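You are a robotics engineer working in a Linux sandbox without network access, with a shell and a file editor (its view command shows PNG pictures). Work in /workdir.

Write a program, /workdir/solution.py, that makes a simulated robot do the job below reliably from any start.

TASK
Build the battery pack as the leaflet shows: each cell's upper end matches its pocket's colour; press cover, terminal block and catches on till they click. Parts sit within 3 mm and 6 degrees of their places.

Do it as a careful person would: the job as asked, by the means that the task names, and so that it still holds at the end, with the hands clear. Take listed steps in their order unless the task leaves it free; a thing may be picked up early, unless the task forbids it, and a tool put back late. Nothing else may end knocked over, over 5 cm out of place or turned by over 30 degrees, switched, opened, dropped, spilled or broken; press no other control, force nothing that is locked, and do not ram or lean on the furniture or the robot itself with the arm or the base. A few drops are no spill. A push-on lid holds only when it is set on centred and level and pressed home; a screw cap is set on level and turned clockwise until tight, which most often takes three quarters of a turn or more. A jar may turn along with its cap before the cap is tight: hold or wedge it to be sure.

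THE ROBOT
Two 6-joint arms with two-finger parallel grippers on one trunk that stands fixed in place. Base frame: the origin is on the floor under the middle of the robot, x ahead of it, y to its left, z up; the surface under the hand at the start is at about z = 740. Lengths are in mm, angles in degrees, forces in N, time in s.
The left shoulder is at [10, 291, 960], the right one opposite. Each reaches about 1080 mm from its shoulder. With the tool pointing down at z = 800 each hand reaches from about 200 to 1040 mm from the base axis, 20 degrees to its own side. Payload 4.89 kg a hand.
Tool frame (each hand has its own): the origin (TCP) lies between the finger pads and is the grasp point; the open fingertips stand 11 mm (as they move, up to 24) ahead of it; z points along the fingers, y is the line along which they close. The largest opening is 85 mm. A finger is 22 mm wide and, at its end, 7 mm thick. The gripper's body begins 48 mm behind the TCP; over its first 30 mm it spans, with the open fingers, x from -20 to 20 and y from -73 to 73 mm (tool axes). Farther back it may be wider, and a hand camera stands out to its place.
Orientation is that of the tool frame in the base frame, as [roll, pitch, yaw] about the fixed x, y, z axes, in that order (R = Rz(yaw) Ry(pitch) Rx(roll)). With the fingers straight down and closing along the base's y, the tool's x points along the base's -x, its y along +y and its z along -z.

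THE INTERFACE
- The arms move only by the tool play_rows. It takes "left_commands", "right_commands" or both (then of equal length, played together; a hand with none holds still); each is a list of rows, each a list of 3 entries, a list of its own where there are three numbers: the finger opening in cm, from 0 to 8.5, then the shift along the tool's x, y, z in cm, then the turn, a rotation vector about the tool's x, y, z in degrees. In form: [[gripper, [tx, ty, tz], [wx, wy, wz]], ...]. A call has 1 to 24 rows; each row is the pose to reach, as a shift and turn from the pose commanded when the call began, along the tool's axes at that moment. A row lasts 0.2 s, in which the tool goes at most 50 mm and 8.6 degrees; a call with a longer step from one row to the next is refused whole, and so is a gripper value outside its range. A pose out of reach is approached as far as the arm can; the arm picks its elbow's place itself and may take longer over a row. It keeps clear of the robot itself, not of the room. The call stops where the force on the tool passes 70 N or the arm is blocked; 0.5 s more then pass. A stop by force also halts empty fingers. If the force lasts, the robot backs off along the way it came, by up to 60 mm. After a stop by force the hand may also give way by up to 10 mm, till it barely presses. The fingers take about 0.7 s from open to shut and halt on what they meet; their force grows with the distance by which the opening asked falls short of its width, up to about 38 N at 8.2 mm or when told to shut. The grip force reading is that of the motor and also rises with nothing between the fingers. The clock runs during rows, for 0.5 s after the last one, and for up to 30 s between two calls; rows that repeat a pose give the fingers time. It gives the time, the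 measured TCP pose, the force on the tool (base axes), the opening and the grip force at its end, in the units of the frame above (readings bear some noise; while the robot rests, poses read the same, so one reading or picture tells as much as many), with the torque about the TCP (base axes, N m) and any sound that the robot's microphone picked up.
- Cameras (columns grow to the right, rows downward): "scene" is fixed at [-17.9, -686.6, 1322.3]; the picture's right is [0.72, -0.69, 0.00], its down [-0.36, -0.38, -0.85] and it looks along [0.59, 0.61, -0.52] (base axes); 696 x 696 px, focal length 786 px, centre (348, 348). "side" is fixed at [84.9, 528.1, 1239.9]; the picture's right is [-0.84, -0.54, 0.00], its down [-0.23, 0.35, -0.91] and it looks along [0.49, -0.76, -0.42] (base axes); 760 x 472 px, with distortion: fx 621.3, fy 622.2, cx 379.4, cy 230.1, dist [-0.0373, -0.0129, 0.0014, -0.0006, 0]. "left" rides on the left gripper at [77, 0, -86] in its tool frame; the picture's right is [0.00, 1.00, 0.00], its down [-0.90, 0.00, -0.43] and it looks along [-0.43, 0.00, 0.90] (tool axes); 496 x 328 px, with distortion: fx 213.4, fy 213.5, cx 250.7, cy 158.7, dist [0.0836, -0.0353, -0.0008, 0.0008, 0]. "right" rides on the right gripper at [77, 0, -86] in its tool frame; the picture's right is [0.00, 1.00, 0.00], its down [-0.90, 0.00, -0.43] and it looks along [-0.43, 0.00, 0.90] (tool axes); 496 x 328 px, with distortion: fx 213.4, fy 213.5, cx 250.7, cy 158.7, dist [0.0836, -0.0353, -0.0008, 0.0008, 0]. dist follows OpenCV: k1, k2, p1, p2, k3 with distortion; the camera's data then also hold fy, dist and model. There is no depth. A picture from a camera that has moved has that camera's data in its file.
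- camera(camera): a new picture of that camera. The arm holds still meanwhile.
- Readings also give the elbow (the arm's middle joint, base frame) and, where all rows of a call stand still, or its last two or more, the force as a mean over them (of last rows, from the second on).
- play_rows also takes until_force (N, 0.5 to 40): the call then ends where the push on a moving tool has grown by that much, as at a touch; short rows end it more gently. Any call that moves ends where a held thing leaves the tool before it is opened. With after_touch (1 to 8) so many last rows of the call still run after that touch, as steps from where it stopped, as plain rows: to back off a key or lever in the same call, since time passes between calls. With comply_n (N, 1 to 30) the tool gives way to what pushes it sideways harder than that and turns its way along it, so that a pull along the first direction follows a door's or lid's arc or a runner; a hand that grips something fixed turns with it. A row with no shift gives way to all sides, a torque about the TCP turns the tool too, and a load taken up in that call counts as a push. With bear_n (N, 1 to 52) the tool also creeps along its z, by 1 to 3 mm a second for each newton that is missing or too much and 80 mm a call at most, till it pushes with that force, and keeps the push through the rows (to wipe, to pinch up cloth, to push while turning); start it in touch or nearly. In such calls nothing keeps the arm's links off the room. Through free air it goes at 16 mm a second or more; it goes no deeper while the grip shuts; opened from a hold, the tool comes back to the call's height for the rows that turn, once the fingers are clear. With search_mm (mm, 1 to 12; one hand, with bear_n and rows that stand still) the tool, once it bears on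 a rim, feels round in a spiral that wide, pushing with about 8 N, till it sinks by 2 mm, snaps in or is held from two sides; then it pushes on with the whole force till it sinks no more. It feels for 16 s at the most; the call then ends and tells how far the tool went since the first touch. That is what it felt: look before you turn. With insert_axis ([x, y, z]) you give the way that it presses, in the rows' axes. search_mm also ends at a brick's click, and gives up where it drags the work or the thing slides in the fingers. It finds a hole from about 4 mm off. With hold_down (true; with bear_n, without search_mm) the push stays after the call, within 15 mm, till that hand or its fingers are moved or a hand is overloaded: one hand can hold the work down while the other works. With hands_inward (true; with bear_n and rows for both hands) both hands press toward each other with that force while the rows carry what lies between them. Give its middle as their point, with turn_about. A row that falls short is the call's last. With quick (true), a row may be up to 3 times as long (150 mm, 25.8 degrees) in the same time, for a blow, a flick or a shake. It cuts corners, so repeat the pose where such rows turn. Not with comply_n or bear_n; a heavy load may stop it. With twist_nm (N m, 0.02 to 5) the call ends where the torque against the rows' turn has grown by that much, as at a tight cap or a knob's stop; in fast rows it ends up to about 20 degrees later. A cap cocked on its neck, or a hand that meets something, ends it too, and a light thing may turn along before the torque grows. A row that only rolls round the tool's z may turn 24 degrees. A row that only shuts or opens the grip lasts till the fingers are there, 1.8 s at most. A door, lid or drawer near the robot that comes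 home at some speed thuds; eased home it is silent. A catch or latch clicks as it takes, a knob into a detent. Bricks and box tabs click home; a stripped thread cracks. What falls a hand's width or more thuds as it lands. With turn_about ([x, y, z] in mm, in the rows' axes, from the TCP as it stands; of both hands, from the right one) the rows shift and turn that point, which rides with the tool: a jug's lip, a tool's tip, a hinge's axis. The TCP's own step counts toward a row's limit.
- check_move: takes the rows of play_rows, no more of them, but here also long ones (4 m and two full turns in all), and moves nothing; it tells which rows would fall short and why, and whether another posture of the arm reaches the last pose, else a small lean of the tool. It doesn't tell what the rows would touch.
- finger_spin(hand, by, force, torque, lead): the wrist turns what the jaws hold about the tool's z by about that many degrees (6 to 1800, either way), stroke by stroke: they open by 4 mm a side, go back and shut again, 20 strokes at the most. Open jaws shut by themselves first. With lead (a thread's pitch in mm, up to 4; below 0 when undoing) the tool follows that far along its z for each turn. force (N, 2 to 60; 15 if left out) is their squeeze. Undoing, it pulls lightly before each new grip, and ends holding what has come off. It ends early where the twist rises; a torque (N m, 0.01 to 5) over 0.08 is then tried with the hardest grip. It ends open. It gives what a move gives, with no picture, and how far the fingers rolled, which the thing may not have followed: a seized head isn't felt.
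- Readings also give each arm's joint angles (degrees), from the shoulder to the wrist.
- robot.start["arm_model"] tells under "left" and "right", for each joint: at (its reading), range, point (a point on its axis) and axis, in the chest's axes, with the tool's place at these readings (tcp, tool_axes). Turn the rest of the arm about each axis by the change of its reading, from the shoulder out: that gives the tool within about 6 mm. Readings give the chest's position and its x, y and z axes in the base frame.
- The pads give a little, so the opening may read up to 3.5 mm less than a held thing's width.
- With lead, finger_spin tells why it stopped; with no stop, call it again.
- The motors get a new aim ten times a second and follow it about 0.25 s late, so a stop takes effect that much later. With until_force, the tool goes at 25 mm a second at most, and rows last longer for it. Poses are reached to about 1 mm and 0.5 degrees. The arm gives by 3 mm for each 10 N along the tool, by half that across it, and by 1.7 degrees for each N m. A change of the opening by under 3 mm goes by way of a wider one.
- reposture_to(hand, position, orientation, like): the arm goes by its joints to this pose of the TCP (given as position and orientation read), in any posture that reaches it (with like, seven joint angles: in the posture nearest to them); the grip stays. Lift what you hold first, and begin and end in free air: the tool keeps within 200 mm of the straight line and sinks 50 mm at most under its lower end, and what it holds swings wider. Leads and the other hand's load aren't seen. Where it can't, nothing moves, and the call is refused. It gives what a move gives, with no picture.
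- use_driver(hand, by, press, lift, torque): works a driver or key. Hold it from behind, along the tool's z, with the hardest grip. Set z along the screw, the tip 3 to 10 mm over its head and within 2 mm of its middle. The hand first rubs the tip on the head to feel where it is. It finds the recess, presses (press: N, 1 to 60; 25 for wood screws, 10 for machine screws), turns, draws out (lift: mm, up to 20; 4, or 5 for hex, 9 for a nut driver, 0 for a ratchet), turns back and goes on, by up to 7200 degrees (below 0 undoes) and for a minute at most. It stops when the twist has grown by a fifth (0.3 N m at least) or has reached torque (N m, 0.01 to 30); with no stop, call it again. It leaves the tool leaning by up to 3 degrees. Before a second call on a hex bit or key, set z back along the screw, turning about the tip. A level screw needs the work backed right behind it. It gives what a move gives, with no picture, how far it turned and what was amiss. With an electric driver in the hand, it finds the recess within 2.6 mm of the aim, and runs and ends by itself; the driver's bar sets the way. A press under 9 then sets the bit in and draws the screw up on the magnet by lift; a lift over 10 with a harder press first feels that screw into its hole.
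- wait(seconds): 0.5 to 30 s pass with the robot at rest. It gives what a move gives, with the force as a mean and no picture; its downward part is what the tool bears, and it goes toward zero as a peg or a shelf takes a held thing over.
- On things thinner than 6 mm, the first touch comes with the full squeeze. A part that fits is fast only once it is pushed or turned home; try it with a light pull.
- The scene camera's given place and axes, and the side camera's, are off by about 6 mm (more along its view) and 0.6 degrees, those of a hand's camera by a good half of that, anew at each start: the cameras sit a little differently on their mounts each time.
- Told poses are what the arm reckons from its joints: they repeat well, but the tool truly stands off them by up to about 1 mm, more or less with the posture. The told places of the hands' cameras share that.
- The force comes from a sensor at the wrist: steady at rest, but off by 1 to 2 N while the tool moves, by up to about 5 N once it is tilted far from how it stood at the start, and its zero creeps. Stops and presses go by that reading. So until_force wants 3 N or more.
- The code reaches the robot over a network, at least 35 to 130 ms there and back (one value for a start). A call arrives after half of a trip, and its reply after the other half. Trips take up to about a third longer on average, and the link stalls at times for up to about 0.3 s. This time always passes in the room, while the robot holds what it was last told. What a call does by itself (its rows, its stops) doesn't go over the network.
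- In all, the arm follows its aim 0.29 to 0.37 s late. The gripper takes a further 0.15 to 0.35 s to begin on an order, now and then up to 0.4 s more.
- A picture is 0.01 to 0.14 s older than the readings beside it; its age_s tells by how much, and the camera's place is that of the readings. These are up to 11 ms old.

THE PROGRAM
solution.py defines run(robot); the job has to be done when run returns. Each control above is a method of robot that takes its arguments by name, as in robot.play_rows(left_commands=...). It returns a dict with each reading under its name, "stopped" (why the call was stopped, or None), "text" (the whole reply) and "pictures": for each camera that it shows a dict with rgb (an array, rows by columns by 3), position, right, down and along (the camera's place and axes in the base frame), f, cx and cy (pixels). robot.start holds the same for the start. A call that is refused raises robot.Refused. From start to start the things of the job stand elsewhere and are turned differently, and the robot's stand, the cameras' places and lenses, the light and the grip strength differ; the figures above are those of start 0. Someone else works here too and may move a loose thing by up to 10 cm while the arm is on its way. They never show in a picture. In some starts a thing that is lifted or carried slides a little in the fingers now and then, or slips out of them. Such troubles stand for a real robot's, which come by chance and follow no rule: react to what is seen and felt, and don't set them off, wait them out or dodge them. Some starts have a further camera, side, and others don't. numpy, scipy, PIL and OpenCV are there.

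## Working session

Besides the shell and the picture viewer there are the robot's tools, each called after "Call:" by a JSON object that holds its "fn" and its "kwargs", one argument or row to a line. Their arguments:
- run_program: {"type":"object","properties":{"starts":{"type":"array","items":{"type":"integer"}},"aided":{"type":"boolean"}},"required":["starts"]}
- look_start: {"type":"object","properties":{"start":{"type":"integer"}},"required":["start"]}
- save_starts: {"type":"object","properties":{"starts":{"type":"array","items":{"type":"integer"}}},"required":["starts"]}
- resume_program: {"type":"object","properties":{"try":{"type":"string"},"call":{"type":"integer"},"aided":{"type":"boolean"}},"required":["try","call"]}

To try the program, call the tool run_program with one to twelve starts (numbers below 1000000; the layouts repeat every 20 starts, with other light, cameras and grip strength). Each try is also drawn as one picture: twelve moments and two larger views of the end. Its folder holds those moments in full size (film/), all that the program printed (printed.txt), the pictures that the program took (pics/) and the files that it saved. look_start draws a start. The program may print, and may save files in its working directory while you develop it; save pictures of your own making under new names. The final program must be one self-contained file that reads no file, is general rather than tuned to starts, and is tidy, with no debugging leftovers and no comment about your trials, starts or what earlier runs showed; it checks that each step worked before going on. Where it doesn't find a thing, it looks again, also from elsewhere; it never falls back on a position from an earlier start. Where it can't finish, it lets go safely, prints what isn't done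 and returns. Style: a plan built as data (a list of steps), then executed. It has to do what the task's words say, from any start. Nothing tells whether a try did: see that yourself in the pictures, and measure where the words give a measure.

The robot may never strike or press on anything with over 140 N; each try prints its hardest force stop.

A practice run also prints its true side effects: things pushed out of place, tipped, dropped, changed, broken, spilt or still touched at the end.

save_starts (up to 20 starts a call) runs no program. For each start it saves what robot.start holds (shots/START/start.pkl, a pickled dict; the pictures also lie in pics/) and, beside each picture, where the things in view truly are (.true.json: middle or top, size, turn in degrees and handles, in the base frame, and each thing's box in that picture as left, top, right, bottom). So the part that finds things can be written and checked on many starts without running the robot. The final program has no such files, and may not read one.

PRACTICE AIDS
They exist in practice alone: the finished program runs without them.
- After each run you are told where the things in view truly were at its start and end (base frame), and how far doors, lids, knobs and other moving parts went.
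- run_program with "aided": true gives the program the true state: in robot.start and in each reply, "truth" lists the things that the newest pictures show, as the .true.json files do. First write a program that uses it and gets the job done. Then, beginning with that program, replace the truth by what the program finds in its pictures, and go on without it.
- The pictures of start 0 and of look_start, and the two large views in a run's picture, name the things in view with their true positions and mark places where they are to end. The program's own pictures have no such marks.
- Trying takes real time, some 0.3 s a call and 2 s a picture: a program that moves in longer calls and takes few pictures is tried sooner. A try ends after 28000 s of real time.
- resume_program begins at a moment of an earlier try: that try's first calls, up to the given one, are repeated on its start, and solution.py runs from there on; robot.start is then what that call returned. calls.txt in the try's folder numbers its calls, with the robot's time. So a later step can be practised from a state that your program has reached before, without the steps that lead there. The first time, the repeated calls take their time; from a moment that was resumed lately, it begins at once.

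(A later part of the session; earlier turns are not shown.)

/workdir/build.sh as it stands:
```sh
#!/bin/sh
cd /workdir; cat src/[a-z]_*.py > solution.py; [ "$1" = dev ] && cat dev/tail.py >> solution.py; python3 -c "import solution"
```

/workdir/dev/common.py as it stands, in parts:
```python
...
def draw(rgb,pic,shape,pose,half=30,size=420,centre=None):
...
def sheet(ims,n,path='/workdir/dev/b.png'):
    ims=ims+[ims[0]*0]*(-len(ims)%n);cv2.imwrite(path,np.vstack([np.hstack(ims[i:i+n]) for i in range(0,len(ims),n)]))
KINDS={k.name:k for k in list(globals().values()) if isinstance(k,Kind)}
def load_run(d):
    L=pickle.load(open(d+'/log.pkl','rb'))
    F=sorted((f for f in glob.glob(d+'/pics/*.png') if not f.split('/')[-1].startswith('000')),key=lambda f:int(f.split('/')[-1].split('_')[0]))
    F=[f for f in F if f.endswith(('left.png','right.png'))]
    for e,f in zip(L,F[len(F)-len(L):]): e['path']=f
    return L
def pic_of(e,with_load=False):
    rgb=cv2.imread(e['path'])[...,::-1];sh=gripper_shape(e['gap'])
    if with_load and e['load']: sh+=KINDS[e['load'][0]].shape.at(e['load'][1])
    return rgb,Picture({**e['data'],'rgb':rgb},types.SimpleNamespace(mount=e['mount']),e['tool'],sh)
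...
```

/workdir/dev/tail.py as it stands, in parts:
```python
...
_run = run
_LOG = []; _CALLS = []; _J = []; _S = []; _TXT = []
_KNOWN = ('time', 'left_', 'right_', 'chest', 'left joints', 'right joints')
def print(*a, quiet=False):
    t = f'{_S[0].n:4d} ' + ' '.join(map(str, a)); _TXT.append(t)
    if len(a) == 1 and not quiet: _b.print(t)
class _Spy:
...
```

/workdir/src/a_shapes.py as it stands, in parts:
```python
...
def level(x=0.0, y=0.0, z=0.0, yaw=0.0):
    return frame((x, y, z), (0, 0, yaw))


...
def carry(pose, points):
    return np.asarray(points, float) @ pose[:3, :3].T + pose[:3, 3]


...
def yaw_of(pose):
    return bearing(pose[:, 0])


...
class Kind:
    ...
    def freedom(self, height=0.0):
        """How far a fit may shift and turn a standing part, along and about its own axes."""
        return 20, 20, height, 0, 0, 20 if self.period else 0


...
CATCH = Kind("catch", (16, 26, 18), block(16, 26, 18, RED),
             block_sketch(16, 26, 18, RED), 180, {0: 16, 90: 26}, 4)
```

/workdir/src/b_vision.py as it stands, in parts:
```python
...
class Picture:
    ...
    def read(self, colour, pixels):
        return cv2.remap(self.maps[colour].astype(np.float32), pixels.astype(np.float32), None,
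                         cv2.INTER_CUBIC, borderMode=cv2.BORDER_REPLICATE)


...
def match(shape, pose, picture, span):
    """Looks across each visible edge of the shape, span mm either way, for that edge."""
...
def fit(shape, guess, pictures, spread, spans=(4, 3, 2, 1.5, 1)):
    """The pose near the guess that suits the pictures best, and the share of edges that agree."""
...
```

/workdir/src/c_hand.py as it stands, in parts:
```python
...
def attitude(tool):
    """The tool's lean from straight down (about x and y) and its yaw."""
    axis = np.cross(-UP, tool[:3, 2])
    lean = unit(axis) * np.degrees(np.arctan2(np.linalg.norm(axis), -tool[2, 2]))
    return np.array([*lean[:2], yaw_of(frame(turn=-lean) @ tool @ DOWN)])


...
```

```bash
cd /workdir && sed -n '/== link/,/first catch: the/p' runs/008_start2/log.txt; python3 - <<'E'
import pickle
for s,n in((2,307),(0,329)):
    C=pickle.load(open(f'runs/008_start{s}/calls.pkl','rb'))
    for c in C[n-3:n]: print({k:v for k,v in c.items() if 'gap' in k or 'position' in k and 'chest' not in k or 'orient' in k})
E
cat > dev/v.py <<'E'
exec(open('/workdir/dev/common.py').read())
ims=[]
for s,n in((2,307),(0,329)):
    e=[e for e in load_run(f'runs/008_start{s}') if e['n']<n][-1];rgb,p=pic_of(e)
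    t=min(e['truth'],key=lambda t:np.linalg.norm(e['tool'][:2,3]-t['centre'][:2]));print(t)
    q,s=fit(CATCH.shape,level(*t['centre'][:2],740,t['yaw']),[p],CATCH.freedom());print(s,yaw_of(q),attitude(e['tool']));ims.append(draw(rgb,p,CATCH.shape,q,30,400))
sheet(ims,2)
E
python3 dev/v.py
```

```text
 236 == link plate
 238 pick left 0.98 [ 451. -146.] 0.6
 245 held 0.86 [-0.5 -0.2  1. ] 0.1 14.0
 245 pack 0.85 [-0.1 -0.8] 8.4
 251 down True [ 0.  -0.4  0. ] 0
 255 check 0.78 [-0.3 -0.3]
 255 == cover
 257 pick left 0.95 [ 573. -159.] 0.5
 264 held 0.71 [-0.1 -0.6 -0.3] 0.1 30.0
 264 pack 0.69 [ 0.  -0.3] 7.9
 272    > heard: snap
 272 down True [-0.1  0.4  0.5] 1
 276 check 0.81 [-0.3  0.1]
 276 == terminal block
 278 pick left 0.9 [559. -28.] 0.6
 285 held 0.67 [ 2.1 -0.2 -1.2] 0.5 22.0
 285 pack 0.76 [-0.3 -0.4] 7.7
 294 down True [-0.7 -0.   3.7] 0
 295    > the left tool went since the first touch: [0.0, 0.0, -0.7] | heard: snap | stopped in row 6 (left hand): it sank and bears again, or is held from two sides; the commanded pose is now the measured one
 296 pressed [-0.9  0.2  1. ] 1
 300 check 0.97 [0.  0.3]
 300 == first catch
 302 pick left 1.0 [ 383. -184.] 0.4
 307 first catch: the fingers missed the catch
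{'left_position': [382.5, -183.6, 768.4], 'left_orientation': [-180.0, 0.0, -154.6], 'left_finger_gap': 27.6, 'right_position': [542.0, -519.4, 1130.9], 'right_orientation': [-180.0, 0.0, -179.5], 'right_finger_gap': 34.8}
{'left_position': [382.6, -183.6, 768.4], 'left_orientation': [-180.0, 0.0, -154.6], 'left_finger_gap': 26.0, 'right_position': [542.0, -519.4, 1130.9], 'right_orientation': [-180.0, 0.0, -179.5], 'right_finger_gap': 34.8}
{'left_position': [382.6, -183.6, 768.4], 'left_orientation': [-180.0, 0.0, -154.6], 'left_finger_gap': 38.4, 'right_position': [542.0, -519.4, 1130.9], 'right_orientation': [-180.0, 0.0, -179.5], 'right_finger_gap': 34.8}
{'left_position': [377.4, -301.8, 768.6], 'left_orientation': [-179.9, -0.4, 156.1], 'left_finger_gap': 28.4, 'right_position': [540.5, -520.0, 1129.7], 'right_orientation': [179.7, 0.0, -179.9], 'right_finger_gap': 36.7}
{'left_position': [377.4, -301.9, 768.8], 'left_orientation': [-179.9, -0.4, 156.6], 'left_finger_gap': 25.9, 'right_position': [540.5, -520.0, 1129.8], 'right_orientation': [179.7, 0.0, -179.9], 'right_finger_gap': 36.7}
{'left_position': [377.3, -301.7, 768.5], 'left_orientation': [-179.9, -0.4, 156.6], 'left_finger_gap': 38.1, 'right_position': [540.5, -520.0, 1129.8], 'right_orientation': [179.7, 0.0, -179.9], 'right_finger_gap': 36.7}
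{'name': 'release catch', 'centre': [383.0, -184.0, 749.0], 'size': [16.0, 26.0, 18.0], 'yaw': -155.0, 'tilt': 0, 'foot_top_z': [740.0, 758.0]}
1.0 -154.9319140614205 [ 3.70293187e-21 -5.63522117e-21  2.59000000e+01]
{'name': 'release catch', 'centre': [378.0, -302.0, 749.0], 'size': [16.0, 26.0, 18.0], 'yaw': -24.0, 'tilt': 0, 'foot_top_z': [740.0, 758.0]}
0.8958333333333334 -23.566721895167735 [  0.1478987    0.37165303 -21.7       ]
```

View /workdir/dev/b.png

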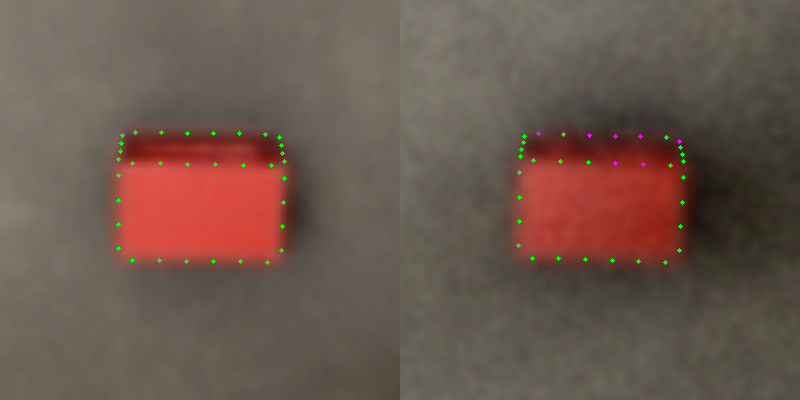

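```bash
cd /workdir && sed -i 's/180, {0: 16, 90: 26}, 4)/180, {0: 26, 90: 16}, 4)/' src/a_shapes.py && ./build.sh dev && sed -i "s/if len(a) == 1 and not quiet: _b.print(t)/if len(a) == 1 and not quiet and len(_P) < 4: _b.print(t); _P.append(1)/; s/^_LOG = \[\];/_P = []; _LOG = [];/" dev/tail.py && ./build.sh dev
```

```text
(no output)
```

Call:
{"fn": "run_program", "kwargs": {
  "starts": [1,3,4,5,6,7,8,9,17,18],
  "aided": true
}}

```text
start 1: the program ran to its end; ended at 1004 s after 515 calls; force stops 0; side effects: none; picture: runs/009_start1/film.png
truly, at the start (base frame, mm): battery shell middle [586.0, -108.0, 767.0], turned -81.0 degrees; battery cell middle [631.0, 103.0, 761.0], turned -39.0 degrees; battery cell middle [694.0, -54.0, 761.0], turned 69.0 degrees; battery cell middle [416.0, 32.0, 761.0], turned 140.0 degrees; battery cell middle [362.0, -195.0, 761.0], turned -89.0 degrees; battery cell middle [595.0, 36.0, 761.0], turned 82.0 degrees; battery cell middle [509.0, -66.0, 761.0], turned -93.0 degrees; battery cell middle [647.0, -11.0, 761.0], turned 91.0 degrees; battery cell middle [390.0, -104.0, 761.0], turned -47.0 degrees; battery cell middle [525.0, 146.0, 761.0], turned 106.0 degrees; battery cell middle [405.0, -171.0, 761.0], turned -51.0 degrees; link plate middle [437.0, -301.0, 747.0], turned 79.0 degrees; battery cover middle [670.0, -188.0, 777.0], turned 91.0 degrees; terminal block middle [455.0, -200.0, 747.0], turned 153.0 degrees; release catch middle [540.0, -235.0, 749.0], turned -105.0 degrees; release catch middle [552.0, 91.0, 749.0], turned -31.0 degrees
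truly, at the end (base frame, mm): battery shell middle [587.0, -107.0, 767.0], turned -81.0 degrees; battery cell middle [595.0, -79.0, 765.0], turned -104.0 degrees; battery cell middle [570.0, -84.0, 765.0], turned 95.0 degrees; battery cell middle [566.0, -58.0, 765.0], turned 151.0 degrees; battery cell middle [578.0, -135.0, 765.0], turned -86.0 degrees; battery cell middle [592.0, -54.0, 765.0], turned 165.0 degrees; battery cell middle [604.0, -131.0, 765.0], turned -9.0 degrees; battery cell middle [609.0, -156.0, 765.0], turned 95.0 degrees; battery cell middle [574.0, -109.0, 765.0], turned -76.0 degrees; battery cell middle [600.0, -105.0, 765.0], turned 75.0 degrees; battery cell middle [583.0, -161.0, 765.0], turned 98.0 degrees; link plate middle [587.0, -107.0, 794.0], turned -81.0 degrees; battery cover middle [587.0, -107.0, 805.0], turned 99.0 degrees; terminal block middle [587.0, -107.0, 842.0], turned 99.0 degrees; release catch middle [580.0, -61.0, 814.0], turned -81.0 degrees; release catch middle [594.0, -154.0, 814.0], turned -81.0 degrees
 271 cover: the cover slipped out of the fingers
 310 cover: the cover slipped out of the fingers
 515 The battery pack is built.

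start 3: the program ran to its end; ended at 1224 s after 537 calls; force stops 0; side effects: none; picture: runs/009_start3/film.png
truly, at the start (base frame, mm): battery shell middle [381.0, -78.0, 767.0], turned -112.0 degrees; battery cell middle [362.0, 40.0, 761.0], turned -75.0 degrees; battery cell middle [607.0, 217.0, 761.0], turned 99.0 degrees; battery cell middle [428.0, 195.0, 761.0], turned -44.0 degrees; battery cell middle [418.0, 103.0, 761.0], turned 43.0 degrees; battery cell middle [538.0, 230.0, 761.0], turned 98.0 degrees; battery cell middle [297.0, 222.0, 761.0], turned -84.0 degrees; battery cell middle [347.0, 158.0, 761.0], turned 103.0 degrees; battery cell middle [383.0, 210.0, 761.0], turned -99.0 degrees; battery cell middle [444.0, 148.0, 761.0], turned 88.0 degrees; battery cell middle [560.0, 123.0, 761.0], turned 165.0 degrees; link plate middle [571.0, 3.0, 747.0], turned -106.0 degrees; battery cover middle [523.0, -162.0, 777.0], turned -47.0 degrees; terminal block middle [256.0, 19.0, 747.0], turned 26.0 degrees; release catch middle [489.0, 69.0, 749.0], turned -114.0 degrees; release catch middle [314.0, -184.0, 749.0], turned -7.0 degrees
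truly, at the end (base frame, mm): battery shell middle [382.0, -80.0, 767.0], turned -112.0 degrees; battery cell middle [400.0, 61.0, 751.0], turned -62.0 degrees; battery cell middle [611.0, 257.0, 751.0], turned 159.0 degrees; battery cell middle [390.0, -27.0, 765.0], turned 41.0 degrees; battery cell middle [384.0, -109.0, 765.0], turned 96.0 degrees; battery cell middle [414.0, -37.0, 765.0], turned 151.0 degrees; battery cell middle [379.0, -50.0, 765.0], turned -51.0 degrees; battery cell middle [374.0, -133.0, 765.0], turned 146.0 degrees; battery cell middle [328.0, 86.0, 751.0], turned 58.0 degrees; battery cell middle [394.0, -85.0, 765.0], turned 86.0 degrees; battery cell middle [404.0, -61.0, 765.0], turned -111.0 degrees; link plate middle [571.0, 3.0, 747.0], turned -106.0 degrees; battery cover middle [523.0, -162.0, 777.0], turned -47.0 degrees; terminal block middle [256.0, 19.0, 747.0], turned 26.0 degrees; release catch middle [489.0, 69.0, 749.0], turned -114.0 degrees; release catch middle [314.0, -184.0, 749.0], turned -7.0 degrees
  55 cell 1: the fingers missed the cell, blue end up
  94 cell 1: the cell, blue end up slipped out of the fingers
 224 cell 6: the cell, red end up slipped out of the fingers
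 311 cell 8: the cell, red end up slipped out of the fingers

start 4: the program ran to its end; ended at 763 s after 397 calls; force stops 0; side effects: none; picture: runs/009_start4/film.png
truly, at the start (base frame, mm): battery shell middle [507.0, -93.0, 767.0], turned -158.0 degrees; battery cell middle [430.0, 126.0, 761.0], turned -31.0 degrees; battery cell middle [617.0, 64.0, 761.0], turned 67.0 degrees; battery cell middle [346.0, 29.0, 761.0], turned -72.0 degrees; battery cell middle [444.0, -231.0, 761.0], turned 156.0 degrees; battery cell middle [538.0, -7.0, 761.0], turned 120.0 degrees; battery cell middle [639.0, -96.0, 761.0], turned 34.0 degrees; battery cell middle [398.0, 13.0, 761.0], turned 83.0 degrees; battery cell middle [404.0, -278.0, 761.0], turned -180.0 degrees; battery cell middle [485.0, -3.0, 761.0], turned 124.0 degrees; battery cell middle [655.0, -13.0, 761.0], turned 157.0 degrees; link plate middle [384.0, -390.0, 747.0], turned 157.0 degrees; battery cover middle [523.0, -248.0, 777.0], turned -92.0 degrees; terminal block middle [374.0, -89.0, 747.0], turned -86.0 degrees; release catch middle [620.0, -177.0, 749.0], turned 56.0 degrees; release catch middle [706.0, -338.0, 749.0], turned 156.0 degrees
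truly, at the end (base frame, mm): battery shell middle [507.0, -93.0, 767.0], turned -158.0 degrees; battery cell middle [487.0, -115.0, 765.0], turned -85.0 degrees; battery cell middle [526.0, -72.0, 765.0], turned 151.0 degrees; battery cell middle [551.0, -61.0, 765.0], turned -112.0 degrees; battery cell middle [478.0, -91.0, 765.0], turned 112.0 degrees; battery cell middle [463.0, -124.0, 765.0], turned 86.0 degrees; battery cell middle [536.0, -96.0, 765.0], turned 71.0 degrees; battery cell middle [561.0, -86.0, 765.0], turned 150.0 degrees; battery cell middle [502.0, -81.0, 765.0], turned -86.0 degrees; battery cell middle [512.0, -106.0, 765.0], turned -150.0 degrees; battery cell middle [453.0, -100.0, 765.0], turned 126.0 degrees; link plate middle [507.0, -92.0, 794.0], turned -158.0 degrees; battery cover middle [507.0, -93.0, 805.0], turned -158.0 degrees; terminal block middle [507.0, -93.0, 842.0], turned -159.0 degrees; release catch middle [551.0, -76.0, 814.0], turned 22.0 degrees; release catch middle [463.0, -110.0, 814.0], turned 21.0 degrees
 397 The battery pack is built.

start 5: the program ran to its end; ended at 1340 s after 672 calls; force stops 0; side effects: none; picture: runs/009_start5/film.png
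truly, at the start (base frame, mm): battery shell middle [341.0, 79.0, 767.0], turned -162.0 degrees; battery cell middle [608.0, 86.0, 761.0], turned -128.0 degrees; battery cell middle [528.0, 31.0, 761.0], turned 101.0 degrees; battery cell middle [432.0, -106.0, 761.0], turned -50.0 degrees; battery cell middle [264.0, 166.0, 761.0], turned 137.0 degrees; battery cell middle [552.0, 136.0, 761.0], turned 115.0 degrees; battery cell middle [483.0, 12.0, 761.0], turned 95.0 degrees; battery cell middle [463.0, 60.0, 761.0], turned 56.0 degrees; battery cell middle [363.0, -64.0, 761.0], turned 143.0 degrees; battery cell middle [357.0, 169.0, 761.0], turned 127.0 degrees; battery cell middle [452.0, 130.0, 761.0], turned 146.0 degrees; link plate middle [332.0, -289.0, 747.0], turned -160.0 degrees; battery cover middle [577.0, -175.0, 777.0], turned -152.0 degrees; terminal block middle [331.0, -114.0, 747.0], turned 105.0 degrees; release catch middle [452.0, -199.0, 749.0], turned -128.0 degrees; release catch middle [593.0, 23.0, 749.0], turned -165.0 degrees
truly, at the end (base frame, mm): battery shell middle [340.0, 80.0, 767.0], turned -163.0 degrees; battery cell middle [311.0, 85.0, 765.0], turned 45.0 degrees; battery cell middle [394.0, 83.0, 765.0], turned 103.0 degrees; battery cell middle [369.0, 75.0, 765.0], turned -18.0 degrees; battery cell middle [320.0, 60.0, 765.0], turned 140.0 degrees; battery cell middle [344.0, 68.0, 765.0], turned 133.0 degrees; battery cell middle [387.0, 108.0, 765.0], turned 136.0 degrees; battery cell middle [295.0, 52.0, 765.0], turned 109.0 degrees; battery cell middle [287.0, 77.0, 765.0], turned 83.0 degrees; battery cell middle [361.0, 100.0, 765.0], turned -38.0 degrees; battery cell middle [336.0, 92.0, 765.0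], turned 163.0 degrees; link plate middle [341.0, 80.0, 794.0], turned -162.0 degrees; battery cover middle [340.0, 80.0, 805.0], turned -162.0 degrees; terminal block middle [340.0, 80.0, 842.0], turned -162.0 degrees; release catch middle [452.0, -199.0, 749.0], turned -128.0 degrees; release catch middle [458.0, 66.0, 748.0], turned -58.0 degrees
 396 first catch: the catch slipped out of the fingers
 435 first catch: the fingers missed the catch
 474 first catch: the fingers missed the catch
 513 first catch: the fingers missed the catch

start 6: the program ran to its end; ended at 723 s after 384 calls; force stops 0; side effects: none; picture: runs/009_start6/film.png
truly, at the start (base frame, mm): battery shell middle [627.0, 71.0, 767.0], turned 15.0 degrees; battery cell middle [495.0, 169.0, 761.0], turned -103.0 degrees; battery cell middle [619.0, 246.0, 761.0], turned 99.0 degrees; battery cell middle [692.0, 197.0, 761.0], turned 14.0 degrees; battery cell middle [608.0, -15.0, 761.0], turned 41.0 degrees; battery cell middle [608.0, 153.0, 761.0], turned 120.0 degrees; battery cell middle [521.0, 96.0, 761.0], turned 109.0 degrees; battery cell middle [556.0, 181.0, 761.0], turned 66.0 degrees; battery cell middle [506.0, 304.0, 761.0], turned -63.0 degrees; battery cell middle [570.0, 253.0, 761.0], turned 82.0 degrees; battery cell middle [401.0, 16.0, 761.0], turned -37.0 degrees; link plate middle [606.0, -176.0, 747.0], turned 89.0 degrees; battery cover middle [427.0, -78.0, 777.0], turned -178.0 degrees; terminal block middle [711.0, -15.0, 747.0], turned 63.0 degrees; release catch middle [505.0, -219.0, 749.0], turned -21.0 degrees; release catch middle [682.0, -135.0, 749.0], turned 49.0 degrees
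truly, at the end (base frame, mm): battery shell middle [627.0, 69.0, 767.0], turned 15.0 degrees; battery cell middle [681.0, 70.0, 765.0], turned -99.0 degrees; battery cell middle [573.0, 69.0, 765.0], turned 99.0 degrees; battery cell middle [599.0, 75.0, 765.0], turned 44.0 degrees; battery cell middle [649.0, 88.0, 765.0], turned 40.0 degrees; battery cell middle [624.0, 82.0, 765.0], turned 134.0 degrees; battery cell middle [656.0, 64.0, 765.0], turned 144.0 degrees; battery cell middle [675.0, 95.0, 765.0], turned 96.0 degrees; battery cell middle [630.0, 56.0, 765.0], turned -41.0 degrees; battery cell middle [605.0, 50.0, 765.0], turned 77.0 degrees; battery cell middle [580.0, 44.0, 765.0], turned 19.0 degrees; link plate middle [628.0, 69.0, 794.0], turned 15.0 degrees; battery cover middle [627.0, 69.0, 805.0], turned -165.0 degrees; terminal block middle [627.0, 69.0, 842.0], turned 15.0 degrees; release catch middle [582.0, 58.0, 814.0], turned 15.0 degrees; release catch middle [673.0, 81.0, 814.0], turned 14.0 degrees
  71 cell 2: the fingers missed the cell, red end up
 384 The battery pack is built.

start 7: the program ran to its end; ended at 670 s after 330 calls; force stops 0; side effects: none; picture: runs/009_start7/film.png
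truly, at the start (base frame, mm): battery shell middle [443.0, -37.0, 767.0], turned 177.0 degrees; battery cell middle [586.0, 66.0, 761.0], turned 14.0 degrees; battery cell middle [663.0, 72.0, 761.0], turned 71.0 degrees; battery cell middle [372.0, 94.0, 761.0], turned -104.0 degrees; battery cell middle [585.0, 12.0, 761.0], turned -59.0 degrees; battery cell middle [580.0, 179.0, 761.0], turned 79.0 degrees; battery cell middle [688.0, -31.0, 761.0], turned 6.0 degrees; battery cell middle [532.0, 37.0, 761.0], turned 111.0 degrees; battery cell middle [330.0, 7.0, 761.0], turned 152.0 degrees; battery cell middle [499.0, 256.0, 761.0], turned 116.0 degrees; battery cell middle [423.0, 183.0, 761.0], turned 164.0 degrees; link plate middle [361.0, -202.0, 747.0], turned -119.0 degrees; battery cover middle [568.0, -191.0, 777.0], turned -81.0 degrees; terminal block middle [678.0, -244.0, 747.0], turned -92.0 degrees; release catch middle [620.0, -29.0, 749.0], turned -95.0 degrees; release catch middle [661.0, -193.0, 749.0], turned 115.0 degrees
truly, at the end (base frame, mm): battery shell middle [443.0, -37.0, 767.0], turned 177.0 degrees; battery cell middle [475.0, 59.0, 761.0], turned 13.0 degrees; battery cell middle [663.0, 72.0, 761.0], turned 71.0 degrees; battery cell middle [372.0, 94.0, 761.0], turned -104.0 degrees; battery cell middle [467.0, -51.0, 765.0], turned -6.0 degrees; battery cell middle [442.0, -51.0, 765.0], turned 136.0 degrees; battery cell middle [688.0, -31.0, 761.0], turned 6.0 degrees; battery cell middle [494.0, -53.0, 765.0], turned 94.0 degrees; battery cell middle [330.0, 7.0, 761.0], turned 152.0 degrees; battery cell middle [499.0, 256.0, 761.0], turned 116.0 degrees; battery cell middle [423.0, 183.0, 761.0], turned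 164.0 degrees; link plate middle [361.0, -202.0, 747.0], turned -119.0 degrees; battery cover middle [568.0, -191.0, 777.0], turned -81.0 degrees; terminal block middle [678.0, -244.0, 747.0], turned -92.0 degrees; release catch middle [620.0, -29.0, 749.0], turned -95.0 degrees; release catch middle [661.0, -193.0, 749.0], turned 115.0 degrees
 226 cell 4: the cell, red end up is no longer where it was seen
 330 Not done: cell 4, cell 5, cell 6, cell 7, cell 8, cell 9, cell 10, link plate, cover, terminal block, first catch, second catch

start 8: the program ran to its end; ended at 1368 s after 656 calls; force stops 0; side effects: none; picture: runs/009_start8/film.png
truly, at the start (base frame, mm): battery shell middle [753.0, -42.0, 767.0], turned -99.0 degrees; battery cell middle [695.0, 93.0, 761.0], turned -170.0 degrees; battery cell middle [861.0, 187.0, 761.0], turned 57.0 degrees; battery cell middle [877.0, 17.0, 761.0], turned 60.0 degrees; battery cell middle [647.0, -3.0, 761.0], turned -46.0 degrees; battery cell middle [739.0, 149.0, 761.0], turned 57.0 degrees; battery cell middle [567.0, 59.0, 761.0], turned 170.0 degrees; battery cell middle [771.0, 101.0, 761.0], turned 74.0 degrees; battery cell middle [836.0, 66.0, 761.0], turned -100.0 degrees; battery cell middle [649.0, 116.0, 761.0], turned 92.0 degrees; battery cell middle [926.0, -11.0, 761.0], turned -90.0 degrees; link plate middle [885.0, -268.0, 747.0], turned 42.0 degrees; battery cover middle [865.0, -112.0, 777.0], turned -103.0 degrees; terminal block middle [637.0, -291.0, 747.0], turned -147.0 degrees; release catch middle [602.0, -107.0, 749.0], turned 161.0 degrees; release catch middle [592.0, -157.0, 749.0], turned -70.0 degrees
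truly, at the end (base frame, mm): battery shell middle [754.0, -44.0, 767.0], turned -98.0 degrees; battery cell middle [748.0, 10.0, 765.0], turned 151.0 degrees; battery cell middle [760.0, -97.0, 765.0], turned -27.0 degrees; battery cell middle [738.0, -68.0, 765.0], turned -28.0 degrees; battery cell middle [764.0, -71.0, 765.0], turned 22.0 degrees; battery cell middle [745.0, -16.0, 765.0], turned 168.0 degrees; battery cell middle [770.0, -19.0, 765.0], turned 138.0 degrees; battery cell middle [767.0, -46.0, 765.0], turned 156.0 degrees; battery cell middle [741.0, -42.0, 765.0], turned 50.0 degrees; battery cell middle [774.0, 6.0, 765.0], turned 158.0 degrees; battery cell middle [734.0, -94.0, 765.0], turned 32.0 degrees; link plate middle [754.0, -44.0, 794.0], turned 83.0 degrees; battery cover middle [754.0, -44.0, 805.0], turned -97.0 degrees; terminal block middle [754.0, -44.0, 842.0], turned 83.0 degrees; release catch middle [760.0, 3.0, 814.0], turned -97.0 degrees; release catch middle [620.0, -21.0, 748.0], turned 60.0 degrees
  81 cell 2: the cell, red end up is no longer where it was seen
 137 cell 3: the fingers missed the cell, blue end up
 517 second catch: the catch did not go in
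 589 second catch: the catch did not go in

start 9: the program ran to its end; ended at 699 s after 368 calls; force stops 0; side effects: none; picture: runs/009_start9/film.png
truly, at the start (base frame, mm): battery shell middle [504.0, -54.0, 767.0], turned 2.0 degrees; battery cell middle [395.0, -5.0, 761.0], turned -131.0 degrees; battery cell middle [595.0, 56.0, 761.0], turned 93.0 degrees; battery cell middle [626.0, -88.0, 761.0], turned -126.0 degrees; battery cell middle [690.0, 199.0, 761.0], turned 115.0 degrees; battery cell middle [542.0, 121.0, 761.0], turned 82.0 degrees; battery cell middle [613.0, -26.0, 761.0], turned 131.0 degrees; battery cell middle [476.0, 40.0, 761.0], turned 69.0 degrees; battery cell middle [381.0, 102.0, 761.0], turned -173.0 degrees; battery cell middle [421.0, 68.0, 761.0], turned 96.0 degrees; battery cell middle [422.0, 146.0, 761.0], turned 21.0 degrees; link plate middle [393.0, -245.0, 747.0], turned -72.0 degrees; battery cover middle [658.0, -317.0, 777.0], turned 78.0 degrees; terminal block middle [577.0, -233.0, 747.0], turned -140.0 degrees; release catch middle [564.0, -312.0, 749.0], turned -34.0 degrees; release catch middle [494.0, -154.0, 749.0], turned 43.0 degrees
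truly, at the end (base frame, mm): battery shell middle [502.0, -51.0, 767.0], turned 4.0 degrees; battery cell middle [475.0, -40.0, 765.0], turned -106.0 degrees; battery cell middle [449.0, -42.0, 765.0], turned 82.0 degrees; battery cell middle [451.0, -68.0, 765.0], turned -103.0 degrees; battery cell middle [555.0, -61.0, 765.0], turned 178.0 degrees; battery cell middle [554.0, -35.0, 765.0], turned 129.0 degrees; battery cell middle [528.0, -36.0, 765.0], turned 119.0 degrees; battery cell middle [477.0, -66.0, 765.0], turned 116.0 degrees; battery cell middle [529.0, -63.0, 765.0], turned 15.0 degrees; battery cell middle [502.0, -38.0, 765.0], turned 99.0 degrees; battery cell middle [502.0, -65.0, 765.0], turned -32.0 degrees; link plate middle [501.0, -51.0, 794.0], turned 3.0 degrees; battery cover middle [502.0, -51.0, 805.0], turned 3.0 degrees; terminal block middle [502.0, -51.0, 842.0], turned -176.0 degrees; release catch middle [549.0, -49.0, 814.0], turned -176.0 degrees; release catch middle [455.0, -54.0, 814.0], turned 3.0 degrees
 193 cell 9: the cell, red end up slipped out of the fingers
 368 The battery pack is built.

start 17: the program ran to its end; ended at 765 s after 394 calls; force stops 0; side effects: none; picture: runs/009_start17/film.png
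truly, at the start (base frame, mm): battery shell middle [388.0, 293.0, 767.0], turned 39.0 degrees; battery cell middle [536.0, 29.0, 761.0], turned 111.0 degrees; battery cell middle [549.0, 267.0, 761.0], turned 100.0 degrees; battery cell middle [632.0, 30.0, 761.0], turned -27.0 degrees; battery cell middle [347.0, -56.0, 761.0], turned 115.0 degrees; battery cell middle [611.0, 213.0, 761.0], turned 66.0 degrees; battery cell middle [548.0, 204.0, 761.0], turned 153.0 degrees; battery cell middle [353.0, 76.0, 761.0], turned 129.0 degrees; battery cell middle [490.0, -18.0, 761.0], turned 24.0 degrees; battery cell middle [492.0, 189.0, 761.0], turned 103.0 degrees; battery cell middle [574.0, -54.0, 761.0], turned 42.0 degrees; link plate middle [424.0, -138.0, 747.0], turned 104.0 degrees; battery cover middle [577.0, -166.0, 777.0], turned -127.0 degrees; terminal block middle [526.0, 119.0, 747.0], turned 135.0 degrees; release catch middle [445.0, -4.0, 749.0], turned 74.0 degrees; release catch middle [660.0, -64.0, 749.0], turned 52.0 degrees
truly, at the end (base frame, mm): battery shell middle [385.0, 294.0, 767.0], turned 40.0 degrees; battery cell middle [396.0, 321.0, 765.0], turned 135.0 degrees; battery cell middle [372.0, 267.0, 765.0], turned 126.0 degrees; battery cell middle [393.0, 284.0, 765.0], turned -26.0 degrees; battery cell middle [433.0, 317.0, 765.0], turned 87.0 degrees; battery cell middle [416.0, 339.0, 765.0], turned 120.0 degrees; battery cell middle [413.0, 301.0, 765.0], turned 86.0 degrees; battery cell middle [335.0, 271.0, 765.0], turned 154.0 degrees; battery cell middle [356.0, 288.0, 765.0], turned 79.0 degrees; battery cell middle [376.0, 305.0, 765.0], turned 142.0 degrees; battery cell middle [353.0, 251.0, 765.0], turned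 114.0 degrees; link plate middle [384.0, 294.0, 794.0], turned -140.0 degrees; battery cover middle [385.0, 294.0, 805.0], turned -140.0 degrees; terminal block middle [385.0, 294.0, 842.0], turned -139.0 degrees; release catch middle [349.0, 264.0, 814.0], turned 40.0 degrees; release catch middle [420.0, 325.0, 814.0], turned 40.0 degrees
 248 link plate: the fingers missed the link plate
 394 The battery pack is built.

start 18: the program ran to its end; ended at 1227 s after 542 calls; force stops 0; side effects: none; picture: runs/009_start18/film.png
truly, at the start (base frame, mm): battery shell middle [317.0, 334.0, 767.0], turned -111.0 degrees; battery cell middle [479.0, 39.0, 761.0], turned -28.0 degrees; battery cell middle [579.0, 201.0, 761.0], turned 125.0 degrees; battery cell middle [554.0, 280.0, 761.0], turned -103.0 degrees; battery cell middle [390.0, 180.0, 761.0], turned -87.0 degrees; battery cell middle [522.0, 236.0, 761.0], turned 121.0 degrees; battery cell middle [564.0, 156.0, 761.0], turned 13.0 degrees; battery cell middle [436.0, 237.0, 761.0], turned 55.0 degrees; battery cell middle [513.0, -33.0, 761.0], turned 75.0 degrees; battery cell middle [484.0, 350.0, 761.0], turned 78.0 degrees; battery cell middle [294.0, -101.0, 761.0], turned -6.0 degrees; link plate middle [321.0, 52.0, 747.0], turned 158.0 degrees; battery cover middle [429.0, -93.0, 777.0], turned -115.0 degrees; terminal block middle [592.0, 77.0, 747.0], turned -156.0 degrees; release catch middle [438.0, 119.0, 749.0], turned -42.0 degrees; release catch middle [330.0, 160.0, 749.0], turned -179.0 degrees
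truly, at the end (base frame, mm): battery shell middle [317.0, 334.0, 767.0], turned -111.0 degrees; battery cell middle [323.0, 387.0, 765.0], turned -2.0 degrees; battery cell middle [311.0, 280.0, 765.0], turned -180.0 degrees; battery cell middle [389.0, 181.0, 761.0], turned 162.0 degrees; battery cell middle [320.0, 304.0, 765.0], turned -32.0 degrees; battery cell middle [329.0, 329.0, 765.0], turned -179.0 degrees; battery cell middle [304.0, 338.0, 765.0], turned 80.0 degrees; battery cell middle [348.0, 378.0, 765.0], turned 110.0 degrees; battery cell middle [338.0, 354.0, 765.0], turned 161.0 degrees; battery cell middle [314.0, 362.0, 765.0], turned 123.0 degrees; battery cell middle [294.0, -101.0, 761.0], turned -6.0 degrees; link plate middle [321.0, 52.0, 747.0], turned 158.0 degrees; battery cover middle [429.0, -93.0, 777.0], turned -115.0 degrees; terminal block middle [592.0, 77.0, 747.0], turned -156.0 degrees; release catch middle [438.0, 119.0, 749.0], turned -42.0 degrees; release catch middle [330.0, 160.0, 749.0], turned -179.0 degrees
 210 cell 9: the right arm fell short of a pose
 257 cell 9: the right arm fell short of a pose
 303 cell 9: the right arm fell short of a pose
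 349 cell 9: the right arm fell short of a pose
```

```bash
cd /workdir && cat > dev/ev.py <<'E'
import sys,pickle,re,numpy as np
for d in sys.argv[1:]:
    C=pickle.load(open(d+'/calls.pkl','rb'));print('#',d);k=0
    for l in open(d+'/log.txt'):
        l=l.rstrip();m=re.match(r'\s*(\d+) (.*)',l)
        if not m: print(l);continue
        n=int(m[1]);t=m[2];w=t.split();v=[float(x) for x in re.findall(r'-?\d+\.?\d*',t)]
        show=False
        if w[0]=='held': show=np.linalg.norm(v[1:4])>=3 or v[4]>=2.5 or v[0]<.55
        elif w[0] in('pack','check','pick','handover'): show=v[0]<.6
        elif w[0]=='found': show=v[0]<.58
        elif w[0]=='extra': show=v[0]>.6
        elif w[0] in('==','down','cpu','pressed'): pass
        elif w[0]=='>': show='snap' not in t and 'went since' not in t;t=t[:110]
        else:
            show=True;c=[c for c in C[:n] if c['name']!='camera'][-1];s='left' if 'left_commands' in c['kw'] else 'right'
            if ':' in t: t=t[:70]+f" @{s[0]} {[round(x) for x in c[s+'_position']]} {'/'.join(c['by'][-4:-1])}"
        if show and k<16: print(n,t);k+=1
E
python3 dev/ev.py runs/009_start{1,3,4,5,6,7,8,9,17}
```

```text
# runs/009_start1
219 pack 0.55 [0.5 0.3] -81.0
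271    > stopped in row 9 (right hand): the held thing left the tool; the commanded pose is now the measured one
271 cover: the cover slipped out of the fingers @r [619, -105, 896] line_up/travel/move
302 check 0.13 [1.9 2.9]
310    > stopped in row 8 (right hand): the held thing left the tool; the commanded pose is now the measured one
310 cover: the cover slipped out of the fingers @r [619, -105, 895] line_up/travel/move
341 check 0.15 [ 1.5 -4.4]
407 held 0.92 [-2.2  0.2 -1.4] 3.0 26.1
421 held 0.89 [-1.1  0.3 -0.1] 7.0 26.1
435 held 0.92 [-1.   0.5  1.1] 10.0 26.1
449 held 0.81 [-0.5  0.4  1. ] 7.1 26.1
463 held 0.92 [-1.7  0.4 -1.2] 8.6 26.1
477 held 0.65 [-1.9  0.1 -1.5] 2.6 26.1
491 held 0.86 [-0.7  0.5  1.6] 8.9 26.1
515 The battery pack is built.
# runs/009_start3
48 extra catch 0.65 [ 209. -454.]
55 cell 1: the fingers missed the cell, blue end up @l [606, 217, 794] pick/close_on/set_fingers
86 check 0.26 [4.4 1.5]
94    > stopped in row 12 (left hand): the held thing left the tool; the commanded pose is now the measured one
94 cell 1: the cell, blue end up slipped out of the fingers @l [507, 94, 884] line_up/travel/move
125 check 0.24 [0.1 1.3]
224    > stopped in row 10 (left hand): the held thing left the tool; the commanded pose is now the measured one
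224 cell 6: the cell, red end up slipped out of the fingers @l [366, 27, 885] line_up/travel/move
252 found cell on its side 0.57 [400.  61.]
252 found cell on its side 0.57 [611. 258.]
255 check 0.36 [ 5.5 -1.3]
311    > stopped in row 12 (left hand): the held thing left the tool; the commanded pose is now the measured one
311 cell 8: the cell, red end up slipped out of the fingers @l [374, 36, 885] line_up/travel/move
339 found cell on its side 0.5 [399.  60.]
339 found cell on its side 0.46 [328.  87.]
343 check 0.18 [ 4.4 -0.8]
# runs/009_start4
302 held 0.67 [-0.1 -2.4 -0.8] 7.6 16.1
317 held 0.7 [-1.1  0.3  0.5] 8.0 26.0
331 held 0.58 [ 0.5 -0.6  4.2] 13.0 26.0
345 held 0.67 [-0.   1.9 -0.3] 7.0 16.1
397 The battery pack is built.
# runs/009_start5
160 held 0.69 [ 0.9 -2.  -2.5] 0.3 22.1
174 held 0.63 [-0.7 -1.1 -3.3] 0.6 21.6
315 held 0.62 [ 0.1 -2.1 -1.6] 7.7 28.1
329 held 0.62 [ 0.2 -2.1 -1.3] 8.6 28.1
343 held 0.69 [ 0.1 -2.2 -1.4] 3.4 28.1
358 held 0.65 [-2.1 -0.1 -5.6] 0.4 22.1
394 held 0.61 [ 1.8  0.1 -0.7] 6.4 25.9
396    > stopped in row 17 (right hand): the held thing left the tool; the commanded pose is now the measured one
396 first catch: the catch slipped out of the fingers @r [469, 50, 816] attempt/set_down/feel
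428 check 0.08 [-0.2 -0. ]
435 first catch: the fingers missed the catch @r [457, 67, 769] pick/close_on/set_fingers
467 check 0.08 [0. 0.]
474 first catch: the fingers missed the catch @r [457, 67, 768] pick/close_on/set_fingers
506 check 0.08 [-0.2 -0. ]
513 first catch: the fingers missed the catch @r [458, 67, 768] pick/close_on/set_fingers
545 check 0.08 [-0.4 -0. ]
# runs/009_start6
71 cell 2: the fingers missed the cell, red end up @l [522, 95, 795] pick/close_on/set_fingers
102 check 0.39 [-3.3  2.6]
384 The battery pack is built.
# runs/009_start7
47 extra catch 0.71 [258. 475.]
47 extra catch 0.65 [257. 460.]
47 extra catch 0.61 [258. 300.]
56 held 0.29 [ 2.5  0.2 -3.4] 0.9 22.1
70 held 0.29 [ 1.  -1.6 -3.9] 1.6 22.1
84 held 0.29 [-1.  -1.9 -4.5] 2.1 22.1
98 held 0.26 [-2.9  0.  -4.1] 1.2 22.1
112 held 0.28 [-1.1  2.1 -3.7] 1.0 22.1
126 held 0.27 [ 1.2  2.3 -3.8] 1.2 22.1
140 held 0.27 [ 1.6  0.4 -1.2] 0.5 22.1
157 held 0.69 [-1.3  1.7  2.2] 1.3 22.1
188 held 0.32 [ 0.6 -0.1  0.1] 0.3 22.1
205 held 0.7 [ 3.3 -5.5 -2. ] 6.1 22.1
219 held 0.67 [ 6.   0.1 -2.1] 5.3 22.1
226 cell 4: the cell, red end up is no longer where it was seen @l [445, 73, 855] pick/travel/move
254 extra catch 0.69 [259. 462.]
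# runs/009_start8
74 held 0.87 [ 4.7 -5.7 -2. ] 6.8 22.1
81 cell 2: the cell, red end up is no longer where it was seen @l [595, -24, 854] pick/travel/move
111 check 0.31 [-3.1  4.7]
137 cell 3: the fingers missed the cell, blue end up @l [739, 149, 794] pick/close_on/set_fingers
167 check 0.29 [0.3 2.5]
383 held 0.83 [-0.5 -0.1  4.8] 27.6 22.1
399 held 0.7 [ 0.1 -2.6 -1.1] 13.4 28.0
433 held 0.75 [-1.8  1.3 12.6] 51.7 26.0
465 held 0.8 [-0.2  0.3  7.5] 27.9 17.9
480 held 0.81 [ 0.7  0.3 -0.1] 5.1 26.0
495 held 0.85 [ 0.1 -1.   7.8] 27.5 17.9
517 second catch: the catch did not go in @r [746, -93, 840] attempt/install/press
554 check 0.08 [-0.7  0. ]
563 held 0.82 [-0.1  1.2  8. ] 27.6 17.9
589 second catch: the catch did not go in @r [751, -88, 840] attempt/install/press
625 check 0.08 [-1.3 -0. ]
# runs/009_start9
193    > heard: thud | stopped in row 13 (left hand): the held thing left the tool; the commanded pose is now the 
193 cell 9: the cell, red end up slipped out of the fingers @l [364, 35, 1056] hand_over/travel/move
223 check 0.05 [-0.3 -1. ]
368 The battery pack is built.
# runs/009_start17
48 extra catch 0.69 [ 259. -474.]
248 link plate: the fingers missed the link plate @l [424, -138, 768] pick/close_on/set_fingers
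276 extra catch 0.75 [ 259. -282.]
276 extra catch 0.64 [259. -10.]
279 check 0.05 [1.2 5.8]
327 held 0.75 [-0.1 -1.6 -1.4] 2.6 27.9
394 The battery pack is built.
```

```bash
cd /workdir && cat > dev/v.py <<'E'
exec(open('/workdir/dev/common.py').read())
np.set_printoptions(suppress=True,linewidth=200,precision=1)
for d in sorted(glob.glob('runs/009*')):
    o=[];N=0
    for e in load_run(d):
        if e['load'] and e['by']=='line_up':
            k=KINDS[e['load'][0]];c=carry(e['tool']@e['load'][1],(0,0,k.size[2]/2));t=min(e['truth'],key=lambda t:np.linalg.norm(c-t['centre']))
            dd=(t['centre']-c)@e['tool'][:3,:3];N+=1
            if np.linalg.norm(dd)>1.9 or t['tilt']%180>1 and t['tilt']<179: o.append(f"{e['n']} {k.name[:5]} {dd} t{t['tilt']}")
    print(d[5:],N,'; '.join(o))
ims=[]
for s,ns in((1,(421,)),(4,(302,331)),(5,(160,315,358)),(7,(56,157,205)),(8,(383,399,433))):
    L={e['n']:e for e in load_run(f'runs/009_start{s}')}
    for n in ns:
        e=L[n];rgb,p=pic_of(e);k=KINDS[e['load'][0]]
        ims.append(draw(rgb,p,k.shape,e['tool']@e['load'][1],48,320,(250,185)))
sheet(ims,6)
E
python3 dev/v.py
```

```text
009_start1 22 
009_start17 16 
009_start18 8 
009_start3 7 
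009_start4 19 
009_start5 20 358 termi [-0.1 -0.3  3. ] t0
009_start6 15 
009_start7 17 
009_start8 26 465 catch [-1.6 -0.1  0.6] t90; 480 catch [-0.3 -0.5  1.1] t91; 495 catch [-0.1  0.1  1.3] t90; 510 catch [ 0.4 -0.6  1.2] t90; 563 catch [-0.3 -0.1  1.1] t90; 578 catch [ 0.  -0.7  1.4] t90; 634 catch [-1.2 -0.2  0.4] t91; 649 catch [-0.1  0.1  1.1] t90
009_start9 15 300 cover [-0.6 -0.2  3.1] t0
```

View /workdir/dev/b.png

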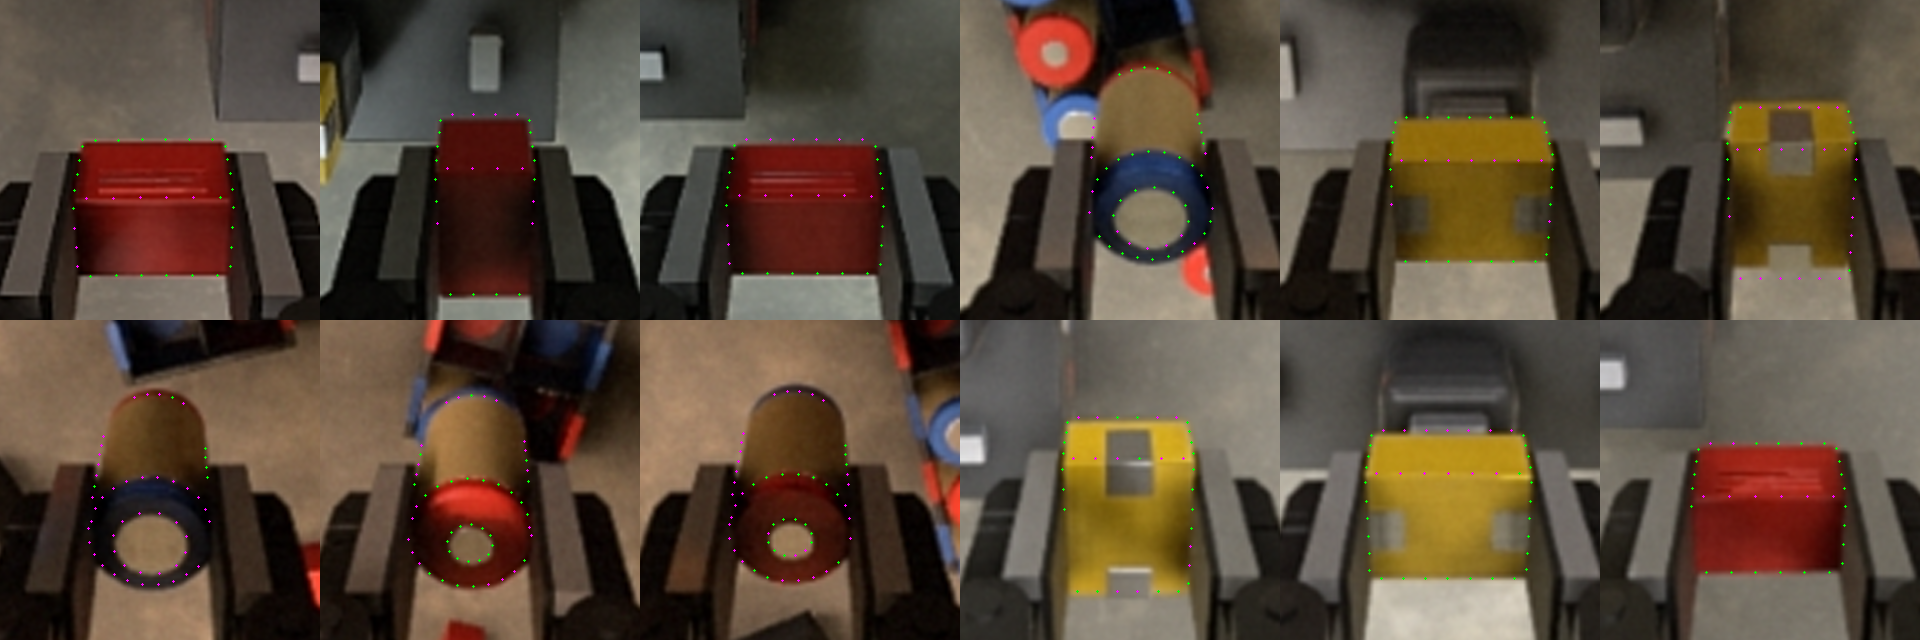

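```bash
cd /workdir
cat dev/ik.py; python3 - <<'E'
import pickle,cv2,numpy as np
s=pickle.load(open('shots/0/start.pkl','rb'));print(s['arm_model']['left'])
a=cv2.imread('start0/pics/000_side.png');b=cv2.imread('shots/0/pics/000_scene.png') if 0 else s['pictures']['scene']['rgb'][...,::-1];a=s['pictures']['side']['rgb'][...,::-1]
cv2.imwrite('dev/b.png',np.hstack([cv2.resize(a[:300,200:600],(800,600)),cv2.resize(b[:400,150:696],(819,600))]))
E
```

```text
from base import *
from scipy.optimize import least_squares
M=pickle.load(open('../shots/0/start.pkl','rb'))['arm_model']
def fk(side,q):
    m=M[side];T=np.eye(4);pts=[]
    for a,p,d in zip(m['axis'],m['point'],np.array(q)-m['at']):
        pts.append(T[:3,:3]@p+T[:3,3]+[0,0,960])
        R=Rot.from_rotvec(np.array(a)*d,degrees=True).as_matrix();S=np.eye(4);S[:3,:3]=R;S[:3,3]=p-R@p;T=T@S
    return T[:3,:3]@m['tcp']+T[:3,3]+[0,0,960],T[:3,:3]@np.array(m['tool_axes']).T,np.array(pts)
def ik(side,p,R,q):
    def f(q):
        a,B,_=fk(side,q);return np.r_[a-p,5*Rot.from_matrix(B.T@R).as_rotvec(degrees=True),q[2]]
    r=least_squares(f,q);return r.x,np.linalg.norm(r.fun)
if __name__=='__main__':
  for H in ([400,0,1020],[450,0,1000]):
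    for ang in (45,35):
      for side,a in (('left',-ang),('right',180-ang)):
        q=np.array(M[side]['at']);d=np.array([np.cos(np.radians(a)),np.sin(np.radians(a)),0])
        for t in np.linspace(0,90,10):
            q,e=ik(side,np.array(H)-d*40,Rot.from_rotvec(np.cross([0,0,-1],d)*t,degrees=True).as_matrix()@down(0),q)
            if t in(0,50,90):print(H,side,a,t,q.round(),round(e,1))
        print(fk(side,q)[2][3:].round().tolist())
  for p in ([260,0,1040],[300,250,1040],[820,200,1040],[900,0,900],[930,0,800],[250,330,800],[753,-120,900]):
    q,e=ik('left',np.array(p),down(0),M['left']['at']);print(p,q.round(),round(e,1))
{'at': [21.33, 14.32, 0.0, 91.08, 105.4, 89.99, 21.34], 'range': [[-170.0, 170.0], [-95.0, 112.0], [0.0, 0.0], [2.0, 164.0], [-66.0, 273.0], [-170.0, 170.0], [-175.0, 175.0]], 'point': [[60.0, 420.0, 0.0], [9.8, 291.4, 0.0], [9.8, 291.4, 0.0], [155.4, 375.2, 411.8], [507.4, 237.8, 307.6], [461.2, 119.5, 307.6], [554.4, 83.1, 207.6]], 'axis': [[0.0, 0.0, -1.0], [0.3637, 0.9315, 0.0], [0.0, 0.0, 0.0], [0.3637, 0.9315, 0.0], [-0.3637, -0.9315, 0.0], [0.9315, -0.3637, -0.0002], [0.0002, 0.0001, 1.0]], 'slides': [False, False, False, False, False, False, False], 'tcp': [554.3, 83.1, 65.6], 'tool_axes': [[-1.0, -0.0001, 0.0002], [-0.0001, 1.0, -0.0001], [-0.0002, -0.0001, -1.0]]}
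```

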